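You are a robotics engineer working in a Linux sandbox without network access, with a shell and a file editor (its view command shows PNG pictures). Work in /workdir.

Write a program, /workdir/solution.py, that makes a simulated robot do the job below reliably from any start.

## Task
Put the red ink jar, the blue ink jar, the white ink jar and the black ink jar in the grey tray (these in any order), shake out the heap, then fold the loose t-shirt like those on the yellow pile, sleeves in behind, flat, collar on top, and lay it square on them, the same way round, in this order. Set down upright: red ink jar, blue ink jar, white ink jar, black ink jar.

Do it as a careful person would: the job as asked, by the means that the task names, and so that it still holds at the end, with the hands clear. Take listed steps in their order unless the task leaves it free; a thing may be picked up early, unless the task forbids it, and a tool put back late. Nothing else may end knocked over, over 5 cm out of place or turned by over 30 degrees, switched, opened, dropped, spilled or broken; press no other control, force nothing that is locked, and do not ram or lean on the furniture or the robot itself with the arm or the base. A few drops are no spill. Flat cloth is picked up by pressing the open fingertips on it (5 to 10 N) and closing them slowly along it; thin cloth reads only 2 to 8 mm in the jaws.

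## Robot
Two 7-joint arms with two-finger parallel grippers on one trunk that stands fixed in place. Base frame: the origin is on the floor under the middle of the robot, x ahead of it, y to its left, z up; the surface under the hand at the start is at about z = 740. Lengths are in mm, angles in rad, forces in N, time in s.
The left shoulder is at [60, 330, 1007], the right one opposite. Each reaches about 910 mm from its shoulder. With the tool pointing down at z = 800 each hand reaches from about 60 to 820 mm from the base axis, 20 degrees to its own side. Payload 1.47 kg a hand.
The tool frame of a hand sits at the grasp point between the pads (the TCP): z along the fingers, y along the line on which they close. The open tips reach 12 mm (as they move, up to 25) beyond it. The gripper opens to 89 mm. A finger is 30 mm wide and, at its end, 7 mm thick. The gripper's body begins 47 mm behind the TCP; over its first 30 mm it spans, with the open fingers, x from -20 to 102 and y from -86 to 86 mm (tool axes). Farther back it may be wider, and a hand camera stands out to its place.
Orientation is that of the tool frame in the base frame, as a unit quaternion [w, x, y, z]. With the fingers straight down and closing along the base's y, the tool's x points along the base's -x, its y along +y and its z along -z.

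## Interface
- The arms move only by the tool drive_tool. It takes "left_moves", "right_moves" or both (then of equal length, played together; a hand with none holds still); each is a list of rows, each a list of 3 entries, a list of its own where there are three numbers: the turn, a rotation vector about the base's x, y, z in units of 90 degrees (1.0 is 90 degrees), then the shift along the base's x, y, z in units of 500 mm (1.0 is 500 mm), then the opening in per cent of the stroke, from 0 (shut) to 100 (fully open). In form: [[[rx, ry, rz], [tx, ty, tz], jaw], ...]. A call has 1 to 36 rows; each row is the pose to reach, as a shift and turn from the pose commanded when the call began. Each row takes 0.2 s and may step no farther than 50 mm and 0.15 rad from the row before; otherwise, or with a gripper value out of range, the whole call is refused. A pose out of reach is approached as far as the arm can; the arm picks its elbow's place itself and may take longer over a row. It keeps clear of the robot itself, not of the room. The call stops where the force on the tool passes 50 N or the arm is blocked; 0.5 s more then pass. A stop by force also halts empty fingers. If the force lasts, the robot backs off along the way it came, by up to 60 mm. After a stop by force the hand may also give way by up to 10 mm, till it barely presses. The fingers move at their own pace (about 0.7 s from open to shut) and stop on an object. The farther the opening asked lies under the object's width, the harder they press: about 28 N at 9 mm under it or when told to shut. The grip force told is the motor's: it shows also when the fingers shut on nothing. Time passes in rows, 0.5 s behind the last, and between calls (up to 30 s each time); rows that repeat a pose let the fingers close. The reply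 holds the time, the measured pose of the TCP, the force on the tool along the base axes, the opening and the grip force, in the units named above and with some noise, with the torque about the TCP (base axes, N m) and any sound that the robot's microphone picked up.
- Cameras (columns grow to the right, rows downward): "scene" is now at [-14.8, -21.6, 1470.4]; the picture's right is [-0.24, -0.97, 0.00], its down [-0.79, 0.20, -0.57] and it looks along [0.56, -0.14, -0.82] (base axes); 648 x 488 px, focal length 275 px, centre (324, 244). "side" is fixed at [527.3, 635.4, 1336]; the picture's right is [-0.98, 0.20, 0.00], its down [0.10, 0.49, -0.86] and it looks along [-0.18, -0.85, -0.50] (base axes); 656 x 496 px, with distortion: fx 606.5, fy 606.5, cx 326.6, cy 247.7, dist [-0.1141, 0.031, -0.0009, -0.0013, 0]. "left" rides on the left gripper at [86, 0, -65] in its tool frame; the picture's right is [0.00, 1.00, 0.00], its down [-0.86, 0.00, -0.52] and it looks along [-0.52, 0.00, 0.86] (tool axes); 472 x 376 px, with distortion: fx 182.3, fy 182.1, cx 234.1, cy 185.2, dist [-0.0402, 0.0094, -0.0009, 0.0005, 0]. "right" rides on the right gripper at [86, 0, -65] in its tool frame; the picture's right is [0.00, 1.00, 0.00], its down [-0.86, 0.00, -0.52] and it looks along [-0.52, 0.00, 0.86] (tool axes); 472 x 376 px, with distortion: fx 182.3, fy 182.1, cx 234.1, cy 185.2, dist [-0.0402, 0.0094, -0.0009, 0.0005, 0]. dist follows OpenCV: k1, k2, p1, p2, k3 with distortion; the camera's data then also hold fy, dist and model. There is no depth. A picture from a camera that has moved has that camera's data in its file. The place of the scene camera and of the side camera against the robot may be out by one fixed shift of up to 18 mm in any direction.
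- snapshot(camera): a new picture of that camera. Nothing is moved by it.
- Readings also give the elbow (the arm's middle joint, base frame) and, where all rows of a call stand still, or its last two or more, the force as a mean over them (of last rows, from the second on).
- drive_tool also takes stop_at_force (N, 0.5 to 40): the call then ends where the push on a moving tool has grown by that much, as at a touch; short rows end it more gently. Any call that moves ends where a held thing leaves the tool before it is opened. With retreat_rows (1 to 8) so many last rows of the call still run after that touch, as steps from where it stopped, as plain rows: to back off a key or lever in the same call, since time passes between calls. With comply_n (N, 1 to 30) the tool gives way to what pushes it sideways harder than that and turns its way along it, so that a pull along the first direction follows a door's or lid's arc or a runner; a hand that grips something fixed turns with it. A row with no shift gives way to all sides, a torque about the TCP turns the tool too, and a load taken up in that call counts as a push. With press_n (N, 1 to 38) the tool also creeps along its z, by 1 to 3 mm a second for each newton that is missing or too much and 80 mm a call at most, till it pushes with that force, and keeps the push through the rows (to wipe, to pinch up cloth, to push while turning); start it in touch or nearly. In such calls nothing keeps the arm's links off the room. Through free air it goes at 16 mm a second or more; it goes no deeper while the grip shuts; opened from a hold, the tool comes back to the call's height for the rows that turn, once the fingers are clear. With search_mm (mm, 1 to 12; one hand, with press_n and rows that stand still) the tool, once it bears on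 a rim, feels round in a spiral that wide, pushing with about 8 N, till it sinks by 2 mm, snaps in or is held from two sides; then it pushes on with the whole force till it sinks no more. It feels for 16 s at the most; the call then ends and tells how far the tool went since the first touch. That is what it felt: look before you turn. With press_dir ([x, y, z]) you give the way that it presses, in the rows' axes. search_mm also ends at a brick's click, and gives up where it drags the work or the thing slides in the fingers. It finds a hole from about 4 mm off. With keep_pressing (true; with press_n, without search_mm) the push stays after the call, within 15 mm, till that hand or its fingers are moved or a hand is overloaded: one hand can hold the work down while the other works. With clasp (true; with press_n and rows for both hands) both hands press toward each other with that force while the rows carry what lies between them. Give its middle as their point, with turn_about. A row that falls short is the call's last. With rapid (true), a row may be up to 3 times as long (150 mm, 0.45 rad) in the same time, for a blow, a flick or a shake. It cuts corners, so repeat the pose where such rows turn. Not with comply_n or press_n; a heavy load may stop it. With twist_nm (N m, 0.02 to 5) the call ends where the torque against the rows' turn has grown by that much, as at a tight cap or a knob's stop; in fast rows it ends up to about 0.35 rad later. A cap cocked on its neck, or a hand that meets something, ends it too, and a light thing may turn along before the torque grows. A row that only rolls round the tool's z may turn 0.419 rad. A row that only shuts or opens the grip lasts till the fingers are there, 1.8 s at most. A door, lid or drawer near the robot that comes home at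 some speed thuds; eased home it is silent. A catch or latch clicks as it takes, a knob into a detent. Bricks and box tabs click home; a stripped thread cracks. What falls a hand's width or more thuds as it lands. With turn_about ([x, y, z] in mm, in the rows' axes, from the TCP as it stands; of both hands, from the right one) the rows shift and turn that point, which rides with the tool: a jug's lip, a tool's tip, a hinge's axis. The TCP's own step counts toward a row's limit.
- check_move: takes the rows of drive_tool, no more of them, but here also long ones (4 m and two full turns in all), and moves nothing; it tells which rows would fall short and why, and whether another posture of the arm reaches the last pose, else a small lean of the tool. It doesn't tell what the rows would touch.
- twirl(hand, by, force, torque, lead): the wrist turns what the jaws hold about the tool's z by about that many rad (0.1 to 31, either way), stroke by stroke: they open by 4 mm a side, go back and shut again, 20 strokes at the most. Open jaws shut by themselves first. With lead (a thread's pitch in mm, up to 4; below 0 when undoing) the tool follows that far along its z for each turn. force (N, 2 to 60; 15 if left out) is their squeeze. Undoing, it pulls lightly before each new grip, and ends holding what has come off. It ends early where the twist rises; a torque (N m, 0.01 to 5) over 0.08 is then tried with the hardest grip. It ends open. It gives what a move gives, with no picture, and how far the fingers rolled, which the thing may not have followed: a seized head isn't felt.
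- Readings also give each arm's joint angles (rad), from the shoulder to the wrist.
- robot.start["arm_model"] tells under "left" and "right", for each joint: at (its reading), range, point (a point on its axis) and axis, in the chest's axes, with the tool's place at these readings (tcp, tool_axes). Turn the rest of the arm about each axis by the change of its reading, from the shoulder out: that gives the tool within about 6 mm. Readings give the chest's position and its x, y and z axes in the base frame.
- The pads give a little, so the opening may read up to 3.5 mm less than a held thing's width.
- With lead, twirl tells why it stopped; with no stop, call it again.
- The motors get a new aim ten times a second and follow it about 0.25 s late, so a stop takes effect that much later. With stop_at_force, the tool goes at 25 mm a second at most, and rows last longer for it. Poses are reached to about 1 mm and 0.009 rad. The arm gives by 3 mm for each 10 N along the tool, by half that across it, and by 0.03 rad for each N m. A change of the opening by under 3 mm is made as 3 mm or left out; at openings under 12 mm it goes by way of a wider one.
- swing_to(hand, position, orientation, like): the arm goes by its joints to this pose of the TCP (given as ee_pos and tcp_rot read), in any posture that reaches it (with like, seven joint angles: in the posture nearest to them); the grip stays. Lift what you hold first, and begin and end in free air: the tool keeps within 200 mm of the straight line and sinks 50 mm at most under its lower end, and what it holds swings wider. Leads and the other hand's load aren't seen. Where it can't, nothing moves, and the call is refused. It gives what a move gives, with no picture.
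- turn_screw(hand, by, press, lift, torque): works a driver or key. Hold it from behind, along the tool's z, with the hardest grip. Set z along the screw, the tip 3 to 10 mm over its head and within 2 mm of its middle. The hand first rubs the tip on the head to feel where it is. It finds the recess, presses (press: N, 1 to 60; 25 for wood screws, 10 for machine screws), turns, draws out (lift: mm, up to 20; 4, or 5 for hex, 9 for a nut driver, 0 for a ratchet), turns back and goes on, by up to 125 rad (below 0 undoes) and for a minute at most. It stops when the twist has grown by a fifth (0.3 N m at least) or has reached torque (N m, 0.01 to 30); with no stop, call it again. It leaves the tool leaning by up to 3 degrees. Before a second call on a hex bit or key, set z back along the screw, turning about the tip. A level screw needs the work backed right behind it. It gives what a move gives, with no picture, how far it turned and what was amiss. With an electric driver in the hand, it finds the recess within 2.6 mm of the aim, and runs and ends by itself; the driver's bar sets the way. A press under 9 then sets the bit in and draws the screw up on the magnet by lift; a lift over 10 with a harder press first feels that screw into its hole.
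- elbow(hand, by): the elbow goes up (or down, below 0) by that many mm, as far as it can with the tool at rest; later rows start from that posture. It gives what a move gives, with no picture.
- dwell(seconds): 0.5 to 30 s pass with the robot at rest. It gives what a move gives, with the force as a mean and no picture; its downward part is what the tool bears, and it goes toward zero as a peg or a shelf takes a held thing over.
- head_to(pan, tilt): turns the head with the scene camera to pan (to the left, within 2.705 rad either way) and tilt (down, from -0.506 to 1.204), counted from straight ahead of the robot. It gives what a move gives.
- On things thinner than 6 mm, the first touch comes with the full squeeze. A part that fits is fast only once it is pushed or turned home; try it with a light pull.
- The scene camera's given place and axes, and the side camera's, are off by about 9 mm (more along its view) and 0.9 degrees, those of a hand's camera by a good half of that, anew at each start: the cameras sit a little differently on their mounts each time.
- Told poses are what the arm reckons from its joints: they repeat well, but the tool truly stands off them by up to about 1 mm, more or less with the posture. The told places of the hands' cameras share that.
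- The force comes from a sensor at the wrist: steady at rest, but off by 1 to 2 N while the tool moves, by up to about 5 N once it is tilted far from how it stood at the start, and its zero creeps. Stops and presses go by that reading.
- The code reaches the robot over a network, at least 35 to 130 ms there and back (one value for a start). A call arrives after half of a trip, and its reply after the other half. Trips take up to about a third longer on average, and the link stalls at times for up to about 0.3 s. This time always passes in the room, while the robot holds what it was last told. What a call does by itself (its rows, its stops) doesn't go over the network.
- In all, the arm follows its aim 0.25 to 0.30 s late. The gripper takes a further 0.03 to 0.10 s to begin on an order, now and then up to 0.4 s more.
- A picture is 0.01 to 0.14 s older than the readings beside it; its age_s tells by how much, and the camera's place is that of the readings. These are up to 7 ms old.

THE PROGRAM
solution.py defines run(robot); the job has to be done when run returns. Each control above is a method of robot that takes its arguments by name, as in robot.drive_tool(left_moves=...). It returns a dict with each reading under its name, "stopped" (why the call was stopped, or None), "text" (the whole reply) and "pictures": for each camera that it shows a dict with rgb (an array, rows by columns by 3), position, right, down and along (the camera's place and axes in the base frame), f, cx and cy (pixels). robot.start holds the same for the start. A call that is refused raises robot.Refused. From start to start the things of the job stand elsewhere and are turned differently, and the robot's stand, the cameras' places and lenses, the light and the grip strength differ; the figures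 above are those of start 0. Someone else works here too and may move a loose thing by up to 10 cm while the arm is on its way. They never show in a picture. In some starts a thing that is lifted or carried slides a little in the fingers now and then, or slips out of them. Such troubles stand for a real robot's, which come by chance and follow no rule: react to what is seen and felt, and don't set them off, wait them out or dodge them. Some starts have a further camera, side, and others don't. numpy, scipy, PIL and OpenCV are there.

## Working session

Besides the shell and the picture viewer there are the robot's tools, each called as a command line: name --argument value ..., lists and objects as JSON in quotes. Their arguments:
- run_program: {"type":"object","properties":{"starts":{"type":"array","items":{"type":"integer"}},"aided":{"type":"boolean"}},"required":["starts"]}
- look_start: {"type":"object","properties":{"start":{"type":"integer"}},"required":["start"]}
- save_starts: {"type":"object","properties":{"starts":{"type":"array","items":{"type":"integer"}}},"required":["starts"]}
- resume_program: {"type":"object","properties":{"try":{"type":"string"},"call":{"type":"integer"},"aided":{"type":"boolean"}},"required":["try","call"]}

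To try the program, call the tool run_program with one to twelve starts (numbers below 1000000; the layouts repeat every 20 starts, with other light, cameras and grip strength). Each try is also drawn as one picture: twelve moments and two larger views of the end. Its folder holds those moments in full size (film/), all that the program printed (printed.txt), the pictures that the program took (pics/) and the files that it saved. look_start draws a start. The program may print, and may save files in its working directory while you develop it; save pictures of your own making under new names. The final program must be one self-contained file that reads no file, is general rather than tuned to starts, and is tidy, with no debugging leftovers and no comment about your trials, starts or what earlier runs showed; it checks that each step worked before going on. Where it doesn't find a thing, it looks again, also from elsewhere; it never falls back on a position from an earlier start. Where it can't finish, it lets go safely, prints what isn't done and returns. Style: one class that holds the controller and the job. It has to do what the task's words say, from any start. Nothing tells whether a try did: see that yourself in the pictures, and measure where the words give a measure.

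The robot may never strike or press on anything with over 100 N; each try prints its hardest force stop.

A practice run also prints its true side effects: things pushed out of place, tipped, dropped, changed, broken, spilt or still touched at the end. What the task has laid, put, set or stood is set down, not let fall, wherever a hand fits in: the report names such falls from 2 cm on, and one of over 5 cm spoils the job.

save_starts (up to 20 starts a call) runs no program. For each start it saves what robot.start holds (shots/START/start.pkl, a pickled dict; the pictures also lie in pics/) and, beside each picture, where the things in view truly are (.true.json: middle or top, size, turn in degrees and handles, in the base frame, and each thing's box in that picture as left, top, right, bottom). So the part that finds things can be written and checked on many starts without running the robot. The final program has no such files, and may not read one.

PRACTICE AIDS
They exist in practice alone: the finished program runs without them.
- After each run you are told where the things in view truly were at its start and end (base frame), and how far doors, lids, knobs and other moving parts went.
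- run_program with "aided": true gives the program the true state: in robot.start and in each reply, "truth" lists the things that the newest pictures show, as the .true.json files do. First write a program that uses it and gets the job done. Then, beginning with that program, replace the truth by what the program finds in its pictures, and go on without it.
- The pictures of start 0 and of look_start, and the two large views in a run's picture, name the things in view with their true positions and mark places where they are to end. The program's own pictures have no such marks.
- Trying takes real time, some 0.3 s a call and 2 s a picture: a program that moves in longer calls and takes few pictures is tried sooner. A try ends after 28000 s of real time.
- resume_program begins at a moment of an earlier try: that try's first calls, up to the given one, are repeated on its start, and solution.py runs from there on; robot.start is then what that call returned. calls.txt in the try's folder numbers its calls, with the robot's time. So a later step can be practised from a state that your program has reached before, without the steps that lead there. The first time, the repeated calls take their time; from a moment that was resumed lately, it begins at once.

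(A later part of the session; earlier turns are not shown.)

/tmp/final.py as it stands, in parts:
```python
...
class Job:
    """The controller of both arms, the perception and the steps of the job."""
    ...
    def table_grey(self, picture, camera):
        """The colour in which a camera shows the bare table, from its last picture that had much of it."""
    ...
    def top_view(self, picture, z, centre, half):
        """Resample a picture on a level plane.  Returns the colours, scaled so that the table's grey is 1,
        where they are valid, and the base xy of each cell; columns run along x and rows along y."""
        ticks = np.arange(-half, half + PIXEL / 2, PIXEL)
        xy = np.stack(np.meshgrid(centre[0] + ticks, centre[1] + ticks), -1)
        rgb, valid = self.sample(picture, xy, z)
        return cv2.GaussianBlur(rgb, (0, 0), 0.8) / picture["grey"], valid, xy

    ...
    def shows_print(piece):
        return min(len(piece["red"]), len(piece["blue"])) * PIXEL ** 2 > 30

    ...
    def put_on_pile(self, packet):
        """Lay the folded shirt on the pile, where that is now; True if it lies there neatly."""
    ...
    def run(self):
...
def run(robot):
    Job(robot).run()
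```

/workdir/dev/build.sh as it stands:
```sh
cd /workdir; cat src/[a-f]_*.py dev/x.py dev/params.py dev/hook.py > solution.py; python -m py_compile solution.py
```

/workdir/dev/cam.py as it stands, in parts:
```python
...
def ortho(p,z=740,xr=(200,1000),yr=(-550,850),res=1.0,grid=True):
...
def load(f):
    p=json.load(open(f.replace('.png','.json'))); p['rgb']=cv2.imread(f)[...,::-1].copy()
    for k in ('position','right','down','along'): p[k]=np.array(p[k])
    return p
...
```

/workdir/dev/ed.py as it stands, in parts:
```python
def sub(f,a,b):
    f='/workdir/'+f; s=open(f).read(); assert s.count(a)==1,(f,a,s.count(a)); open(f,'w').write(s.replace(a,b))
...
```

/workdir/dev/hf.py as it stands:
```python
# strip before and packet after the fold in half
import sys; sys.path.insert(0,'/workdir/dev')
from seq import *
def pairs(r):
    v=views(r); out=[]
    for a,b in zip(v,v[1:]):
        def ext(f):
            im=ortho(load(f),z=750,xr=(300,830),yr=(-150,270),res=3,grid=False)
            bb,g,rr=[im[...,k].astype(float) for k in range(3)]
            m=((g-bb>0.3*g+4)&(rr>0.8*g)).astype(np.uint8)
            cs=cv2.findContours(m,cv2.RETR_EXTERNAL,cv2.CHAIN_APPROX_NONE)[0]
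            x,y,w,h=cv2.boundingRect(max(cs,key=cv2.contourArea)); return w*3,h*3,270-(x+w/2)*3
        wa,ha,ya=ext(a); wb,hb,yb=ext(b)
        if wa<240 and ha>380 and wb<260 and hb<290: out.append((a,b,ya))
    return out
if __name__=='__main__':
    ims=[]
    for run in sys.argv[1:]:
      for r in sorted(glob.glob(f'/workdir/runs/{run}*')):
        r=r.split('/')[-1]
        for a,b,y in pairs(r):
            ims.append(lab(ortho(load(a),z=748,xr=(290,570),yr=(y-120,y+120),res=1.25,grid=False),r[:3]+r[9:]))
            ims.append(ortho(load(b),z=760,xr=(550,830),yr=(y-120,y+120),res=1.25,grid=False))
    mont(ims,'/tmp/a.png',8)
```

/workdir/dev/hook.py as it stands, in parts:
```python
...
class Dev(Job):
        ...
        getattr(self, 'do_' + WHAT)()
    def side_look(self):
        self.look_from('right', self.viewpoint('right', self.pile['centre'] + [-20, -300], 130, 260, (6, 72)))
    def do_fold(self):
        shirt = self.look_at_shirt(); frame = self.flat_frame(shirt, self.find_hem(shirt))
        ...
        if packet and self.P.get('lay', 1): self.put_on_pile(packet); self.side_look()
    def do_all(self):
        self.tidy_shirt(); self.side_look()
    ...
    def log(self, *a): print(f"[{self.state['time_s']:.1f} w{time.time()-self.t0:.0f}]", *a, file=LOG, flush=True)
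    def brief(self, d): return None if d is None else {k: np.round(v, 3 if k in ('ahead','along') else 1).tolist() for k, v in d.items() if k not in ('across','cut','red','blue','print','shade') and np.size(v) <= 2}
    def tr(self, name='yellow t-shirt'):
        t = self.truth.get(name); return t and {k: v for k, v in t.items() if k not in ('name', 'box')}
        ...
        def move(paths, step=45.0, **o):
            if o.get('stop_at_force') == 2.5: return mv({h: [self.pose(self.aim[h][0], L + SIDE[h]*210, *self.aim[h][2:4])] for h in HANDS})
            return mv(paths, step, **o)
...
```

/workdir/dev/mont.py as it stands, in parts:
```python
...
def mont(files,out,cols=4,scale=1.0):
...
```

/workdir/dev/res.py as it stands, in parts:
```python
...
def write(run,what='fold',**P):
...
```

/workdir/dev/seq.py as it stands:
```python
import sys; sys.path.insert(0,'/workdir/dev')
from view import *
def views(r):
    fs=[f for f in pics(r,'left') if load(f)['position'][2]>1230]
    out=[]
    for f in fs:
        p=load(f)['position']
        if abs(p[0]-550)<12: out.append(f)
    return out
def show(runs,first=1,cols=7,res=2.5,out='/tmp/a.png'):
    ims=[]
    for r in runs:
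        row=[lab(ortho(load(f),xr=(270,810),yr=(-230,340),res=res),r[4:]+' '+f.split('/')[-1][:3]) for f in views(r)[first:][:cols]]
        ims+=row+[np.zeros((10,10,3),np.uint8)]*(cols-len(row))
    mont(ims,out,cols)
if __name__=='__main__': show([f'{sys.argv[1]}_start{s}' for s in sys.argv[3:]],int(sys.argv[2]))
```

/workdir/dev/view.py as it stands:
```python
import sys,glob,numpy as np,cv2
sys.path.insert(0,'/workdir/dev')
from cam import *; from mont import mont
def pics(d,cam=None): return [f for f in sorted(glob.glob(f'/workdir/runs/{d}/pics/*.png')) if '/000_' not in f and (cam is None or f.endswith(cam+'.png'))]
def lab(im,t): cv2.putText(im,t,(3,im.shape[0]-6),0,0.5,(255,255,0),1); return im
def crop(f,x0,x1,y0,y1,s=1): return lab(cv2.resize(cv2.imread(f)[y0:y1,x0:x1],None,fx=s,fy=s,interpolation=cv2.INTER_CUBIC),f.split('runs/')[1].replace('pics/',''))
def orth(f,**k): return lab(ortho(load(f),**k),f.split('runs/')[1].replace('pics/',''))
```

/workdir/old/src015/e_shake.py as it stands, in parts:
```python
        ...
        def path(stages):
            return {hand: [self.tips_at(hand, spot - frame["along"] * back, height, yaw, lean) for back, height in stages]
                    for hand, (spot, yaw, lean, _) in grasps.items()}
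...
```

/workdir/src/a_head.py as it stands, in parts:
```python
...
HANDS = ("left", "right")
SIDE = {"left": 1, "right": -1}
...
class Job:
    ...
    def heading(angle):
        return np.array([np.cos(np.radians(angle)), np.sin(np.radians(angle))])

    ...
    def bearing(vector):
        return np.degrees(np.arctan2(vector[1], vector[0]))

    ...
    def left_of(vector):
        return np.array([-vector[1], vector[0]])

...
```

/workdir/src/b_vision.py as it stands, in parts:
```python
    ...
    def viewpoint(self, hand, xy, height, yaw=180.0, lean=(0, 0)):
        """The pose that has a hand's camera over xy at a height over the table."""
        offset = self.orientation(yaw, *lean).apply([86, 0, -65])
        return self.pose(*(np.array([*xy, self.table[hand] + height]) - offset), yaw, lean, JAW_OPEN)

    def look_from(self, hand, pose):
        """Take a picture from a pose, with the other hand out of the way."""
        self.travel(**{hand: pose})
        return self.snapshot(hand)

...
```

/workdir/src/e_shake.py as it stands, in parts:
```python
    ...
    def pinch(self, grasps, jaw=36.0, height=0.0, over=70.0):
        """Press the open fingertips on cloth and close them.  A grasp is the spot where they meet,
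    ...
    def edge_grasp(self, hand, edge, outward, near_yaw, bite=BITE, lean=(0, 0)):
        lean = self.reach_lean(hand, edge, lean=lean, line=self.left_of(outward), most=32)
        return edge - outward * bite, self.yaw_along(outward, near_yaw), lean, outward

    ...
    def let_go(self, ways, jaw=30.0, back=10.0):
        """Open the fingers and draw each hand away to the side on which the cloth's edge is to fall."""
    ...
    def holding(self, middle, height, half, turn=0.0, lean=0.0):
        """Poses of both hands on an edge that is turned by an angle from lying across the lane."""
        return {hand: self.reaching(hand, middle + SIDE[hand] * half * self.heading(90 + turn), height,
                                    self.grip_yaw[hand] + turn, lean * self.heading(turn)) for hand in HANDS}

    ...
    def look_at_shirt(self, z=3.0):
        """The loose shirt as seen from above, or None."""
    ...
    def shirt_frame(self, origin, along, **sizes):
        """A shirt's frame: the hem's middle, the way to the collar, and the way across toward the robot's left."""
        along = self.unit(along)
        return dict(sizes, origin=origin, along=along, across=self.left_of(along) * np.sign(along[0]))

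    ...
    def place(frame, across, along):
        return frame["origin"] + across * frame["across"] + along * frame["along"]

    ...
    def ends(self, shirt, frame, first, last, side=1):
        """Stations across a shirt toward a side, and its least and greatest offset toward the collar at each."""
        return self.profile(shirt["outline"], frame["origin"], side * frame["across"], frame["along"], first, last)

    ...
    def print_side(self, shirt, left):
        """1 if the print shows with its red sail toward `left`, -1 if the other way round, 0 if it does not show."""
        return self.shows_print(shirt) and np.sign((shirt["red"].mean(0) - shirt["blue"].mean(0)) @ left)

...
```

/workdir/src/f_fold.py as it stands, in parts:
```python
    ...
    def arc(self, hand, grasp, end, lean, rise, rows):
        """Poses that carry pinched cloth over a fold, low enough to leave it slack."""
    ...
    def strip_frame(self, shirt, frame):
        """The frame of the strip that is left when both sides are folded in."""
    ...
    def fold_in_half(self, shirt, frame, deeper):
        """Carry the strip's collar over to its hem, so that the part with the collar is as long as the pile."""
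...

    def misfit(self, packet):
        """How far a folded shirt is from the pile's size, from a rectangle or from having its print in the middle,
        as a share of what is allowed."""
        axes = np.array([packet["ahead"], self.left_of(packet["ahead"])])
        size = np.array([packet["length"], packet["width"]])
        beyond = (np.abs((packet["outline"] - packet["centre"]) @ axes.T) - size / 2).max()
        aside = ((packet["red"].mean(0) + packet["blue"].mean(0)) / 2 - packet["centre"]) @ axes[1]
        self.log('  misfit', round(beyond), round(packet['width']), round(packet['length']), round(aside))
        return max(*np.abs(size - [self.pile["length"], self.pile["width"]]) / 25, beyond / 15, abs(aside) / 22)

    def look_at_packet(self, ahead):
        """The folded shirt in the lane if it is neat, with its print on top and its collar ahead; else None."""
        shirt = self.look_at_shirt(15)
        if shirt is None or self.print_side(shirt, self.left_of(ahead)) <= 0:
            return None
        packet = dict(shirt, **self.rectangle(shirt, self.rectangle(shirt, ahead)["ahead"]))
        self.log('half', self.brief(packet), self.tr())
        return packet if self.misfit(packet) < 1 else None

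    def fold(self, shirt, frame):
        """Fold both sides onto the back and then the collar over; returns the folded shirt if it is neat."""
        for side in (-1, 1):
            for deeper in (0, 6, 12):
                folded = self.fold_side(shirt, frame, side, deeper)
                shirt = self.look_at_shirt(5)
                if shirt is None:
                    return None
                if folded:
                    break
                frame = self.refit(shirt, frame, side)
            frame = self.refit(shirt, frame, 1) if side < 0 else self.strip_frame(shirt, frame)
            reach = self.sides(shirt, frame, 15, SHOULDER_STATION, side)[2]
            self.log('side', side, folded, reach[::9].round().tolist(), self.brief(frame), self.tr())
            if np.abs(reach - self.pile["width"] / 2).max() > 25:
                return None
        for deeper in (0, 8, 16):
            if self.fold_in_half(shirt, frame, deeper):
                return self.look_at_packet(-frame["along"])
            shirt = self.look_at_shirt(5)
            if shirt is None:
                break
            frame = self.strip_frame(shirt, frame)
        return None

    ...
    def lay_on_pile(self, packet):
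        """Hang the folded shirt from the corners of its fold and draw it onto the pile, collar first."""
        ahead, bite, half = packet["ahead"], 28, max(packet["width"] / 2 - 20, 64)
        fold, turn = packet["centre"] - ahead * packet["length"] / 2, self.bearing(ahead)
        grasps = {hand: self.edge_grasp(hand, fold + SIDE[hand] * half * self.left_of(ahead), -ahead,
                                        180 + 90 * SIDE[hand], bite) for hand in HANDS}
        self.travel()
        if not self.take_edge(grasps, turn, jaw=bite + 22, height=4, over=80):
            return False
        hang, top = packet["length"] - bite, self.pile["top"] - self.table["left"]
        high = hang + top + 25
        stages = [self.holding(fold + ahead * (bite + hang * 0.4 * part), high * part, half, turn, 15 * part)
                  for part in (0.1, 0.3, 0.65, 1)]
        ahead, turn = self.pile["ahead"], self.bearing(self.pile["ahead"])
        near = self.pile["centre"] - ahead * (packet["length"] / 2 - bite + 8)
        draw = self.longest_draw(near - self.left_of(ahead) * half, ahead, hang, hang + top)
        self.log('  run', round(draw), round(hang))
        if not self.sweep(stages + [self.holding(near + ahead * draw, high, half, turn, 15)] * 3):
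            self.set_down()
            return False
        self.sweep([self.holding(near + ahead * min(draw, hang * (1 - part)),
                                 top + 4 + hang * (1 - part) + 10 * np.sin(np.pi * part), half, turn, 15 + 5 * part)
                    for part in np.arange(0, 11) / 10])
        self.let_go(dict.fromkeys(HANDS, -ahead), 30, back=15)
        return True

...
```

```bash
cd /workdir; ls old/src009; sed -n '/def fold_in_half/,/def lies_on/p' old/src009/f_fold.py | cut -c1-170 | head -90
```

```text
a_head.py
b_vision.py
c_jars.py
d_pile.py
e_shake.py
f_fold.py
    def fold_in_half(self, shirt, frame):
        """Carry the strip's near end over to its far end, so that the part with the collar is as long as the pile."""
        collar_near = frame["along"][0] < 0
        outward = frame["along"] * (1 if collar_near else -1)
        crease = frame["length"] - self.length - 10
        grasps = {}
        for hand in HANDS:
            across = SIDE[hand] * (frame["half"] - 24)
            ends = self.profile(shirt["outline"], frame["origin"], frame["across"], frame["along"], across - 10, across + 10)
            edge = self.place(frame, across, np.median(ends[2 if collar_near else 1]))
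            grasps[hand] = self.edge_grasp(hand, edge, outward, 180 + 90 * SIDE[hand], bite=self.P.get('hbite', 24))
        if not self.pinch(grasps, jaw=44, height=1):
            return False
        paths = {}
        for hand, (spot, *_) in grasps.items():
            end = spot - 2 * frame["along"] * ((spot - frame["origin"]) @ frame["along"] - crease)
            paths[hand] = self.arc(hand, spot, end, -outward * self.P.get('hlean', 25), 12 if collar_near else 22, 12)
        folded = self.move(paths) and self.holds_cloth(HANDS)
        self.let_go(dict.fromkeys(HANDS, -outward), 35)
        return folded

    def lay_on_pile(self, packet, face_up):
        """Hang the folded shirt from the middle of its fold and draw it onto the pile, collar first."""
        hand, pile = "left", self.pile
        bite, pick, drop = self.P.get('cbite', 28), self.P.get('pick', 0), self.P.get('drop', 40)
        fold = packet["centre"] - packet["ahead"] * packet["length"] / 2
        grasp = self.edge_grasp(hand, fold, -packet["ahead"], 90 if face_up else 270, bite)
        if not self.pinch({hand: grasp}, jaw=bite + 22, height=4):
            return False
        hang = packet["length"] - bite
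        ahead = pile["ahead"]
        yaw = self.yaw_along(ahead, 90)
        top = pile["top"] - self.table[hand]
        near = pile["centre"] - ahead * (packet["length"] / 2 - bite)
        far = near + ahead * hang
        lift = [self.tips_at(hand, grasp[0] + packet["ahead"] * hang * 0.5 * part, (hang + top + 30) * part, grasp[1], packet["ahead"] * 18 * part)
                for part in (0.1, 0.3, 0.65, 1)]
        over = self.tips_at(hand, far, hang + top + 30, yaw, ahead * 15)
        self.move({hand: lift + [over, over]})
        self.shot('hang')
        lay = []
        for part in np.arange(0, 11) / 10:
            bulge = 0.3 * part * (1 - part)
            lay.append(self.tips_at(hand, far - ahead * hang * (part + bulge), top + 4 + hang * (1 - part + bulge), yaw,
                                    ahead * (15 + (drop - 15) * part)))
        self.move({hand: lay})
        jaw = self.opening(hand) + 14
        opened = self.tips_at(hand, near + ahead * 5, top + 3, yaw, ahead * drop, jaw)
        back = self.tips_at(hand, near - ahead * (bite + 15), top + 6, yaw, ahead * drop, jaw)
        self.move({hand: [opened, opened, (opened + back) / 2, back, back + [*(-15 * ahead), 40, 0, 0, 0, 0]]})
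        return True
```

```bash
cd /workdir; python dev/hf.py 016; python - <<'EOF'
import sys; sys.path.insert(0,'/workdir/dev')
from view import *
ims=[]
for r in sorted(glob.glob('/workdir/runs/016_*')):
    r=r.split('/')[-1]; f=pics(r,'right')[-1]
    ims.append(crop(f,110,360,40,200,1.6))
mont(ims,'/tmp/b.png',4)
EOF
```

```text
(no output)
```

View /tmp/a.png

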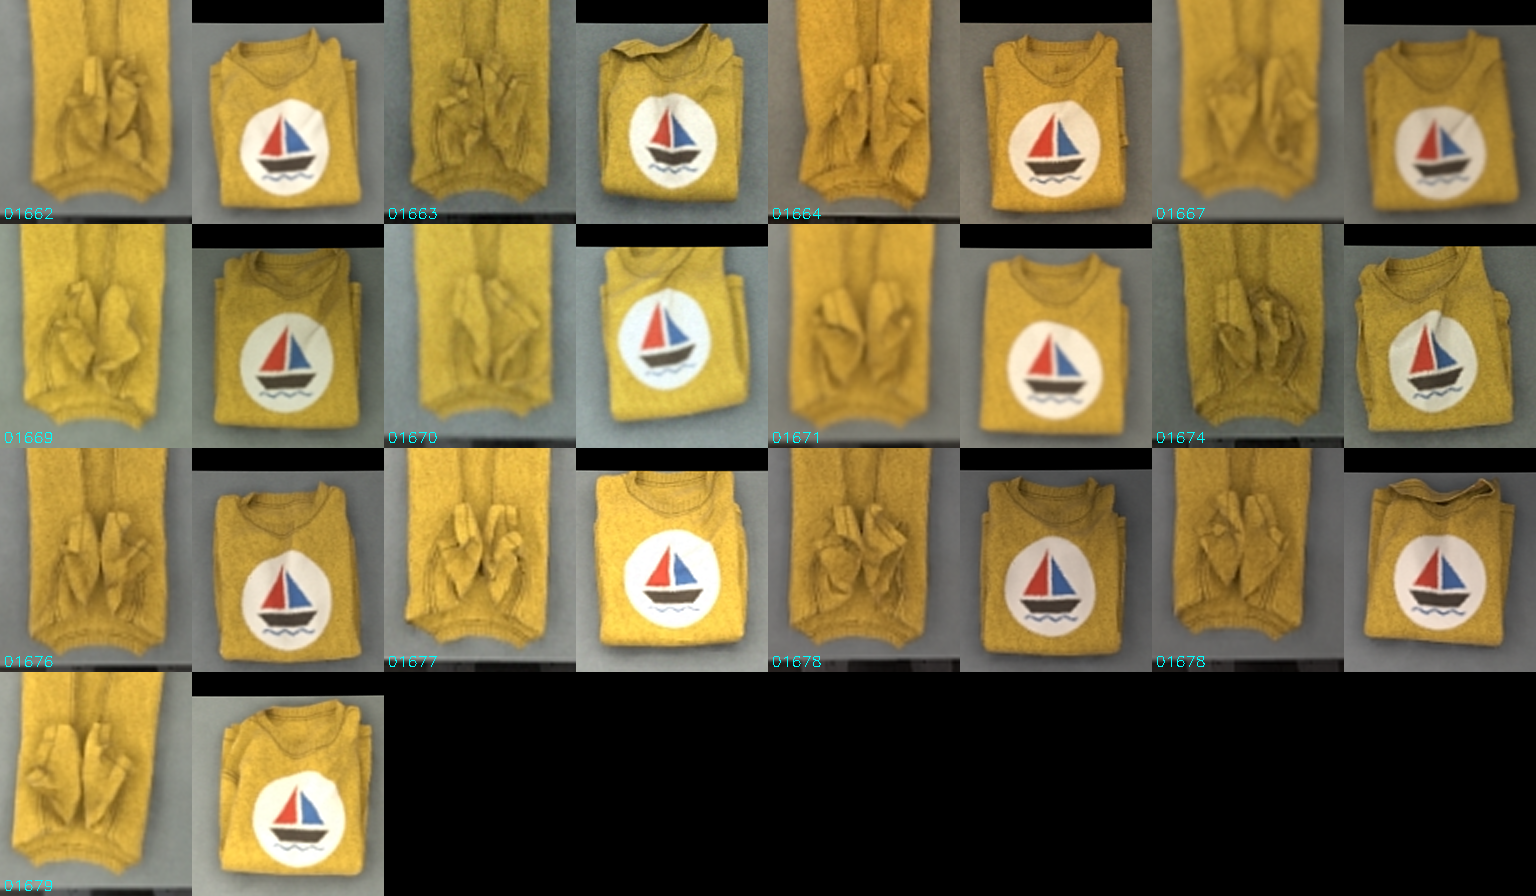

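View /tmp/b.png

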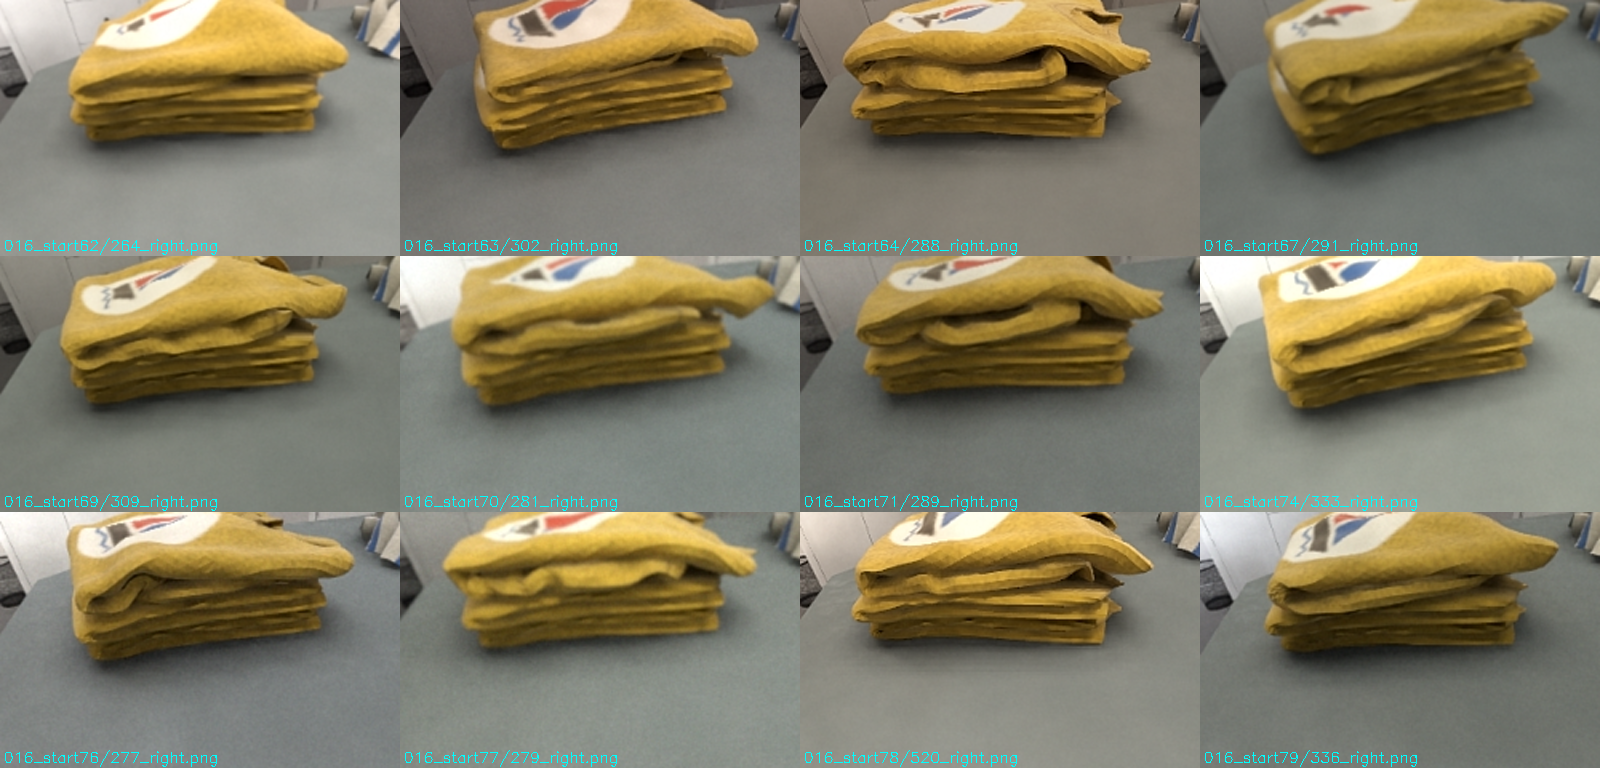

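```bash
cd /workdir; cat dev/res.py; cat dev/ed.py; cat dev/final.py; grep -n "\] side 1\|\] half\|\] flat" runs/016_start62/log.txt | cut -c1-120; grep -n snapshot runs/016_start62/calls.txt | tail -8; sed -n '250,275p' src/e_shake.py
```

```text
"""write(run, what, **P): params for a resumed try"""
import re,ast,sys,pickle,os,numpy as np
def write(run,what='fold',**P):
    t=open(f'/workdir/runs/{run}/log.txt').read().replace('np.float64','')
    arr=lambda s:[float(x) for x in s.split()]
    m=re.search(r"\] RESTORED (\{.*\})",t)
    if m: R=ast.literal_eval(m.group(1))
    else:
        R=dict(table=ast.literal_eval(re.search(r"table True (\{.*?\})",t).group(1)),
           mount=dict(right=arr(re.search(r"jars True \[(.*?)\]",t).group(1)),left=arr(re.search(r"pile True \[(.*?)\]",t).group(1))),
           pile=ast.literal_eval(re.findall(r"\] pile .*?(\{'area.*?\})",t)[-1]),lane=float(re.findall(r'\] lane (\S+)',t)[0]),
           edges=ast.literal_eval(re.findall(r'\] lane \S+ (.*)',t)[0]))
    A=pickle.load(open('/workdir/shots/0/start.pkl','rb'))['arm_model']
    A={h:{k:np.asarray(v).tolist() for k,v in d.items() if not isinstance(v,str)} for h,d in A.items() if h in('left','right')}
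    open('/workdir/dev/params.py','w').write(f"\nPARAMS = {{}}\nRESUME = {R!r}\nWHAT = {what!r}\nRP = {P!r}\nARM = {A!r}\n")
    os.system('sh /workdir/dev/build.sh')
def sub(f,a,b):
    f='/workdir/'+f; s=open(f).read(); assert s.count(a)==1,(f,a,s.count(a)); open(f,'w').write(s.replace(a,b))
def between(f,a,b,new):
    f='/workdir/'+f; s=open(f).read(); i=s.index(a); j=s.index(b,i) if b else len(s); open(f,'w').write(s[:i]+new+s[j:])
"""build the clean solution.py"""
import re,glob,sys
t=''.join(open(f).read() for f in sorted(glob.glob('/workdir/src/[a-f]_*.py'))+['/workdir/dev/x.py'])
t=''.join(l for l in t.splitlines(True) if not l.lstrip().startswith('self.log('))
t=re.sub(r"self\.P\.get\('\w+', ([^()]*?)\)",r'\1',t)
t=t.rstrip()+'\n\n\ndef run(robot):\n    Job(robot).run()\n'
assert 'self.P' not in t and 'self.log' not in t
open(sys.argv[1] if len(sys.argv)>1 else '/workdir/solution.py','w').write(t); compile(t,'s','exec')
for i,l in enumerate(t.splitlines(),1):
    if len(l)>120: print(i,len(l),l.strip())
print(len(t.splitlines()),'lines')
117:[255.7 w1068] flat {'half': 158.3, 'origin': [746.5, 58.9], 'along': [-1.0, -0.001], 'length': 430.6} {'centre': [52
142:[307.3 w1591] side 1 True [89.0, 92.0, 90.0, 86.0, 85.0, 83.0, 83.0, 85.0, 89.0] {'half': 86.3, 'spread': 15.0, 'ori
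149:[327.1 w1827] half {'area': 36047.2, 'centre': [680.6, 64.6], 'ahead': [0.998, 0.06], 'width': 178.4, 'length': 212.
158:158 232.5 s snapshot
168:168 255.8 s snapshot
183:183 281.3 s snapshot
198:198 307.4 s snapshot
207:207 327.2 s snapshot
210:210 330.5 s snapshot
222:222 358.1 s snapshot
226:226 364.5 s snapshot
                               half - slack * part, turn * part) for part in (0.2, 0.4, 0.6, 0.8, 1, 1, 1)]
        stages += [self.holding(first + (last - first) * part ** 0.85, top + (10 - top) * part,
                                half - max(slack, 20 * part), turn) for part in np.arange(1, 11) / 10]
        if not self.sweep(stages, 80):
            return False
        self.let_go({hand: SIDE[hand] * self.heading(turn + 90) for hand in HANDS}, back=0)
        return True

    def spread_by_ends(self, ends, red_side=(0, 0)):
        """Stretch and shake the shirt between two of its ends and lay it down: along the lane if it faces the robot,
        else across it, so that the hands can change ends.  Returns "along" or "across", or None if it failed."""
        half = None if ends is None else self.stretch_by_ends(ends)
        if half is None:
            return None
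        across = (self.facing() or (ends[0] - ends[1]) @ red_side) < 0
        self.log('  facing', -int(across), round(half))
        shake = [self.holding((HANG_X, self.lane), SHAKE_HEIGHT - dip, half) for dip in (0, 0, 60, 0, 0, 0)]
        if self.sweep(shake, 80) and self.lay_down(half, across):
            return "across" if across else "along"
        self.set_down()
        return None

    def lay_out_by_hem(self, hem, red_side):
        """Hang the shirt from the corners of its hem, shake it, and draw it out along the lane.  It comes to lie
        face down if the left hand can take its red side without crossing the right one."""
        corners = sorted(hem, key=lambda corner: -corner @ red_side)
```

```bash
cd /workdir; python - <<'EOF'
import sys; sys.path.insert(0,'dev')
from ed import *
sub('src/f_fold.py','''    def misfit(self, packet):''','''    def fold_hem_over(self, shirt, frame, deeper):
        """Carry the strip's hem over to its collar, so that the part with the collar is as long as the pile."""
        outward, bite = -frame["along"], self.P.get('hbite', 24) + deeper
        crease = frame["length"] - self.pile["length"] - self.P.get('longer', 24)
        grasps, paths = {}, {}
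        for hand in HANDS:
            across = SIDE[hand] * max(frame["half"] - 22, 64)
            edge = np.median(self.ends(shirt, frame, across - 10, across + 10)[1])
            grasps[hand] = self.edge_grasp(hand, self.place(frame, across, edge), outward, 180 + 90 * SIDE[hand], bite)
            end = self.place(frame, across, 2 * crease - edge - bite)
            paths[hand] = self.arc(hand, grasps[hand], end, -self.P.get('hlean', 25) * outward, self.P.get('hrise', 22), 12)
        if not self.pinch(grasps, jaw=bite + 20, height=1):
            return False
        self.move(paths)
        self.let_go(dict.fromkeys(HANDS, -outward), 35)
        return True

    def misfit(self, packet):''')
sub('src/f_fold.py','''        aside = ((packet["red"].mean(0) + packet["blue"].mean(0)) / 2 - packet["centre"]) @ axes[1]
''','''        aside = self.shows_print(packet) and ((packet["red"].mean(0) + packet["blue"].mean(0)) / 2 - packet["centre"]) @ axes[1]
''')
sub('src/f_fold.py','''        if shirt is None or self.print_side(shirt, self.left_of(ahead)) <= 0:
''','''        if shirt is None or self.print_side(shirt, self.left_of(ahead)) < (ahead[0] > 0):
''')
sub('src/f_fold.py','''        for deeper in (0, 8, 16):
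            if self.fold_in_half(shirt, frame, deeper):
                return self.look_at_packet(-frame["along"])
''','''        return self.halve(shirt, frame)

    def halve(self, shirt, frame):
        for deeper in (0, 8, 16):
            if self.P.get('H', 1) and self.fold_hem_over(shirt, frame, deeper):
                return self.look_at_packet(frame["along"])
            if not self.P.get('H', 1) and self.fold_in_half(shirt, frame, deeper):
                return self.look_at_packet(-frame["along"])
''')
sub('src/f_fold.py','''        fold, turn = packet["centre"] - ahead * packet["length"] / 2, self.bearing(ahead)
        grasps = {hand: self.edge_grasp(hand, fold + SIDE[hand] * half * self.left_of(ahead), -ahead,
''','''        fold, turn = packet["centre"] - ahead * packet["length"] / 2, self.bearing(ahead * np.sign(ahead[0]))
        grasps = {hand: self.edge_grasp(hand, fold + SIDE[hand] * half * self.heading(turn + 90), -ahead,
''')
sub('src/f_fold.py','''        stages = [self.holding(fold + ahead * (bite + hang * 0.4 * part), high * part, half, turn, 15 * part)
''','''        stages = [self.holding(fold + ahead * (bite + hang * self.P.get('peel', 0.4) * part), high * part, half, turn, 15 * part)
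''')
sub('src/f_fold.py','''        ahead, bite, half = packet["ahead"], 28, max''','''        ahead, bite, half = packet["ahead"], self.P.get('cbite', 28), max''')
sub('dev/hook.py','''    def do_all(self):''','''    def do_half(self):
        shirt = self.look_at_shirt(5)
        o = shirt['outline']; far = o[o[:, 0] > o[:, 0].max() - 12].mean(0)
        frame = self.strip_frame(shirt, self.shirt_frame(np.array([far[0], shirt['centre'][1]]), np.array([-1.0, 0])))
        self.log('side 1', self.brief(frame), self.tr())
        packet = self.halve(shirt, frame)
        if packet: self.put_on_pile(packet); self.side_look()
    def stereo(self):
        for off, lean in (((25, -80), (12, 10)), ((25, 80), (12, -10))):
            self.look_from('left', self.viewpoint('left', self.pile['centre'] + off, 300, lean=lean))
    def do_all(self):''')
sub('dev/hook.py','''    def side_look(self):
''','''    def side_look(self):
        self.stereo()
''')
import res
res.write('016_start62','half',H=1)
EOF
grep -n "def ends" -A3 src/e_shake.py
```

```text
133:    def ends(self, shirt, frame, first, last, side=1):
134-        """Stations across a shirt toward a side, and its least and greatest offset toward the collar at each."""
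135-        return self.profile(shirt["outline"], frame["origin"], side * frame["across"], frame["along"], first, last)
136-
```

resume_program --try "016_start62" --call 198 --aided true

```text
start 62: the program ran to its end; ended at 381 s after 43 calls; force stops 0; side effects: none; picture: runs/018_start62/film.png
truly, at the start (base frame, mm): red ink jar middle [446.0, -232.0, 774.0], turned -178.0 degrees; jar tray top [577.0, -268.0, 753.0], turned -88.0 degrees; blue ink jar middle [448.0, -312.0, 774.0], turned -138.0 degrees; white ink jar middle [374.0, -234.0, 774.0], turned -98.0 degrees; black ink jar middle [376.0, -314.0, 774.0], turned -58.0 degrees; yellow t-shirt middle [539.0, 93.0, 772.0], its own corners (two of the hem, then the upper outer ends) [[460.0, 89.0, 741.0], [532.0, 97.0, 741.0], [588.0, -5.0, 741.0], [484.0, 170.0, 741.0]], the middle of its top edge [623.0, 71.0, 745.0], 21% lying open; jar board middle [497.0, -270.0, 744.0], turned -88.0 degrees; grey tray middle [577.0, -268.0, 761.0], turned -88.0 degrees
truly, at the end (base frame, mm): red ink jar middle [612.0, -232.0, 778.0], turned -179.0 degrees; jar tray top [577.0, -268.0, 753.0], turned -88.0 degrees; blue ink jar middle [612.0, -302.0, 778.0], turned -139.0 degrees; white ink jar middle [541.0, -235.0, 778.0], turned -98.0 degrees; black ink jar middle [542.0, -304.0, 778.0], turned -59.0 degrees; yellow t-shirt middle [501.0, 407.0, 798.0], its own corners (two of the hem, then the upper outer ends) [[568.0, 467.0, 795.0], [555.0, 364.0, 795.0], [496.0, 375.0, 803.0], [523.0, 433.0, 806.0]], the middle of its top edge [612.0, 396.0, 785.0], 27% lying open; folded yellow t-shirt middle [506.0, 402.0, 771.0], turned -93.0 degrees; folded yellow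 t-shirt middle [516.0, 402.0, 750.0], turned -95.0 degrees; jar board middle [497.0, -270.0, 744.0], turned -88.0 degrees; grey tray middle [577.0, -268.0, 761.0], turned -88.0 degrees
```

```bash
cd /workdir; cat > dev/r1.py <<'EOF'
import sys,re,ast; sys.path.insert(0,'/workdir/dev')
from view import *
def row(r):
    t=open(f'/workdir/runs/{r}/log.txt').read()
    out=[]
    for key in ('side 1','half','laid'):
        m=re.findall(r'\] '+key+r" .*?(\{'centre': \[[^\]]*\], 'corners.*?\})",t)
        if m: d=ast.literal_eval(m[-1]); b=780 if key=='laid' else 740; out.append(f"{key} {d['centre'][2]-b:.0f}/{d['top_z']-b:.0f}")
    print(r,re.findall(r'\] P (\{.*)',t)[-1:],out,re.findall(r'misfit (.*)',t),[l[:200] for l in t.splitlines() if 'SHORT' in l or 'Error' in l])
    lane=float(re.findall(r'\] lane (\S+)',t)[0]); p=ast.literal_eval(re.findall(r"\] pile .*?(\{'area.*?\})",t)[-1]); c=p['centre']
    L=pics(r,'left'); V=[f for f in L if load(f)['position'][2]>1230]
    ims=[lab(ortho(load(V[-1]),z=760,xr=(300,600) if 'H\': 0' not in t else (530,830),yr=(lane-135,lane+135),res=1,grid=False),r)]
    im=ortho(load(L[-3]),z=800,xr=(c[0]-150,c[0]+150),yr=(c[1]-135,c[1]+135),res=1,grid=False)
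    a=np.array(p['ahead']); b=np.array([-a[1],a[0]]); P=[np.array(c)+a*i*p['length']/2+b*j*p['width']/2 for i,j in((1,1),(1,-1),(-1,-1),(-1,1))]
    cv2.polylines(im,[np.int32([[(c[1]+135-y),(c[0]+150-x)] for x,y in P])],True,(255,0,0),1); ims.append(im)
    ims.append(cv2.resize(cv2.imread(pics(r,'right')[-1])[0:150,130:350],None,fx=2,fy=2,interpolation=cv2.INTER_CUBIC))
    return np.hstack(ims)
mont([row(r) for r in sys.argv[1:]],'/tmp/a.png',1)
EOF
python dev/r1.py 018_start62; cut -c1-230 runs/018_start62/log.txt | grep -v "swing ok" | sed -n 5,22p
```

```text
018_start62 ["{'H': 1}"] ['side 1 8/42', 'half 14/41', 'laid 18/43'] ['4 175 211 0', '6 186 221 9'] ['[311.9 w20]     pinch<fold_hem_over SHORT | L [748, 135, 782, 273, 0, -7] F[0.2, -0.9, -0.3] o43.6 g0.1 E[335, 253, 1091] J[0.3, 1.1, -0.1, 0.9, 0.2, 1.1, 1.8] want [748, 134, 780, 273, 0, -7] | R [75']
[307.4 w0] lane 59.510148340371885 (-191.45454545454547, 310.47484213528924)
[308.4 w3]   strip [-79.0, -82.0, -85.0, -87.0, -88.0, -90.0, -90.0] [99.0, 98.0, 92.0, 86.0, 80.0, 78.0, 80.0]
[308.4 w3] side 1 {'half': 86.2, 'origin': [751.9, 67.1], 'along': [-0.999, -0.053], 'length': 430.2} {'centre': [527.0, 55.0, 748.0], 'corners': [[339.0, 138.0, 747.0], [332.0, -29.0, 745.0], [759.0, -19.0, 745.0], [748.0, 158.0,
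[311.9 w20]     pinch<fold_hem_over SHORT | L [748, 135, 782, 273, 0, -7] F[0.2, -0.9, -0.3] o43.6 g0.1 E[335, 253, 1091] J[0.3, 1.1, -0.1, 0.9, 0.2, 1.1, 1.8] want [748, 134, 780, 273, 0, -7] | R [753, -11, 837, 93, -1, 32] F[-0.
[313.3 w30]     let_go<pinch ok | L [747, 136, 847, 273, 1, -7] F[0.3, -0.7, -1.3] o29.6 g0.1 E[326, 256, 1119] | R [750, -13, 902, 93, 3, 34] F[-0.1, 0.4, -0.8] o29.6 g0.0 E[327, -259, 1117]  
[322.0 w46]   strip [-89.0, -89.0, -89.0, -87.0, -85.0, -84.0, -82.0] [91.0, 91.0, 87.0, 84.0, 83.0, 85.0, 89.0]
[324.7 w55]     pinch<fold_hem_over ok | L [744, 134, 779, 273, 1, -7] F[0.5, -0.5, -1.1] o52.0 g0.1 E[333, 253, 1097] | R [749, -8, 780, 93, -2, 32] F[-0.3, 0.1, -0.2] o51.6 g0.1 E[346, -248, 1016]  
[326.6 w81]     pinch<fold_hem_over ok | L [718, 133, 770, 273, 1, -7] F[-0.3, -0.2, 3.8] o4.8 g27.3 E[318, 251, 1132] | R [725, -11, 773, 93, -2, 32] F[1.0, 0.6, 4.4] o4.0 g28.4 E[337, -250, 1083]  
[329.7 w142]     fold_hem_over<halve ok | L [404, 112, 787, 273, -25, -1] F[0.4, -0.4, -0.1] o4.4 g27.8 E[195, 258, 1262] | R [412, -15, 787, 93, -25, -2] F[0.0, 0.8, 0.9] o3.6 g27.8 E[217, -216, 1233]  
[331.2 w166]     let_go<fold_hem_over ok | L [376, 111, 860, 273, -25, -1] F[-0.2, -0.4, -0.5] o34.5 g0.1 E[145, 284, 1289] | R [385, -17, 859, 93, -25, -1] F[-0.1, 0.2, 0.2] o34.8 g0.0 E[178, -241, 1265]  
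[338.9 w184] half {'area': 35597.2, 'centre': [437.7, 48.1], 'ahead': [-0.998, -0.057], 'width': 175.0, 'length': 211.0} {'centre': [449.0, 50.0, 754.0], 'corners': [[342.0, 137.0, 744.0], [339.0, -31.0, 744.0], [551.0, -34.0, 751
[338.9 w184]   misfit 4 175 211 0
[346.9 w211]     pinch<take_edge ok | L [537, 121, 782, 273, 0, 0] F[0.0, -0.2, -0.4] o49.7 g0.1 E[226, 280, 1249] | R [545, -13, 783, 93, 0, 0] F[-0.1, 0.2, 0.3] o49.7 g0.1 E[245, -233, 1219]  
[349.3 w261]     pinch<take_edge ok | L [514, 119, 774, 273, 0, 0] F[1.9, -1.0, 6.0] o7.5 g27.3 E[216, 280, 1256] | R [522, -13, 774, 93, 0, 0] F[1.1, 1.4, 5.3] o7.2 g27.7 E[236, -234, 1227]  
[349.3 w261]   run 168 183
[353.9 w360]     lay_on_pile<put_on_pile ok | L [589, 467, 1015, 268, 15, -1] F[0.3, -1.7, -0.4] o7.2 g27.8 E[125, 345, 1297] | R [577, 323, 1017, 88, 35, 25] F[0.1, 1.8, -0.1] o6.8 g27.9 E[224, -121, 1141]  
[357.1 w441]     lay_on_pile<put_on_pile ok | L [422, 475, 815, 268, 21, -1] F[1.1, -1.0, 10.0] o7.5 g27.8 E[75, 364, 1302] | R [415, 339, 816, 88, 22, 3] F[0.8, 0.2, 5.8] o6.8 g27.6 E[179, -70, 1089]  
[359.4 w472]     let_go<lay_on_pile ok | L [390, 475, 880, 268, 20, -1] F[0.5, -0.1, 0.0] o29.6 g0.1 E[-29, 347, 1290] | R [383, 339, 880, 88, 22, 3] F[0.0, 0.2, 0.3] o30.0 g0.1 E[164, -78, 1127]  
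```

View /tmp/a.png

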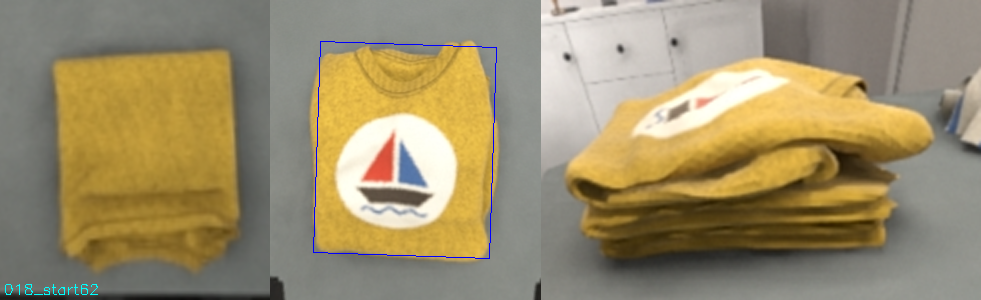

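```bash
cd /workdir; cat > dev/st.py <<'EOF'
import sys,re,ast; sys.path.insert(0,'/workdir/dev'); sys.path.insert(0,'/workdir')
from view import *
import importlib.util,subprocess
subprocess.run('python /workdir/dev/final.py /tmp/fin.py >/dev/null',shell=True,check=True)
sp=importlib.util.spec_from_file_location('fin','/tmp/fin.py'); M=importlib.util.module_from_spec(sp); sp.loader.exec_module(M)
def job():
    j=M.Job.__new__(M.Job); j.grey={}; j.table={'left':739.5,'right':739.5}; return j
def pic(j,f,mount):
    p=load(f); p['mount']=np.array(mount); p['free']=np.ones(p['rgb'].shape[:2],np.uint8); p['grey']=j.table_grey(p,'left'); return p
def info(r):
    t=open(f'/workdir/runs/{r}/log.txt').read()
    m=re.search(r"\] RESTORED (\{.*\})",t)
    mount=ast.literal_eval(m.group(1))['mount']['left'] if m else [float(x) for x in re.search(r"pile True \[(.*?)\]",t).group(1).split()]
    return t,mount,ast.literal_eval(re.findall(r"\] pile .*?(\{'area.*?\})",t)[-1])
def sweep(j,P,centre,top,sig=5):
    Z=np.arange(10,70,2.0); C=[]
    for z in Z:
        V=np.array([j.top_view(p,top+z,centre,100)[0] for p in P])
        V=np.array([v-cv2.GaussianBlur(v,(0,0),6) for v in V])
        C.append(cv2.GaussianBlur(V.var(0).sum(-1),(0,0),sig))
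    C=np.array(C); return Z[C.argmin(0)],C.min(0)/C.mean(0),C.mean(0)
if __name__=='__main__':
    r=sys.argv[1]; t,mount,pile=info(r); j=job(); P=[pic(j,f,mount) for f in pics(r,'left')[-3:]]
    H,q,e=sweep(j,P,pile['centre'],pile['top'])
    v=j.top_view(P[0],pile['top']+35,pile['centre'],100)[0]
    ims=[np.uint8(np.clip(v[...,::-1]*110,0,255)),cv2.applyColorMap(np.uint8((H-10)/60*255),cv2.COLORMAP_JET),cv2.applyColorMap(np.uint8(np.clip(q,0,1)*255),cv2.COLORMAP_JET),cv2.applyColorMap(np.uint8((H-10)/60*255),cv2.COLORMAP_JET)*(q<0.25)[...,None].astype(np.uint8)]
    print(np.percentile(H[q<0.25],[5,50,90,95,99]))
    mont(ims,'/tmp/a.png',4,2.5)
EOF
sed -i 's/^t=re.sub(r"self\\.P\\.get.*$/&/' dev/final.py; python dev/final.py /tmp/fin.py; python dev/st.py 018_start62
```

```text
1125 128 aside = self.shows_print(packet) and ((packet["red"].mean(0) + packet["blue"].mean(0)) / 2 - packet["centre"]) @ axes[1]
1273 lines
[18. 30. 40. 42. 44.]
```

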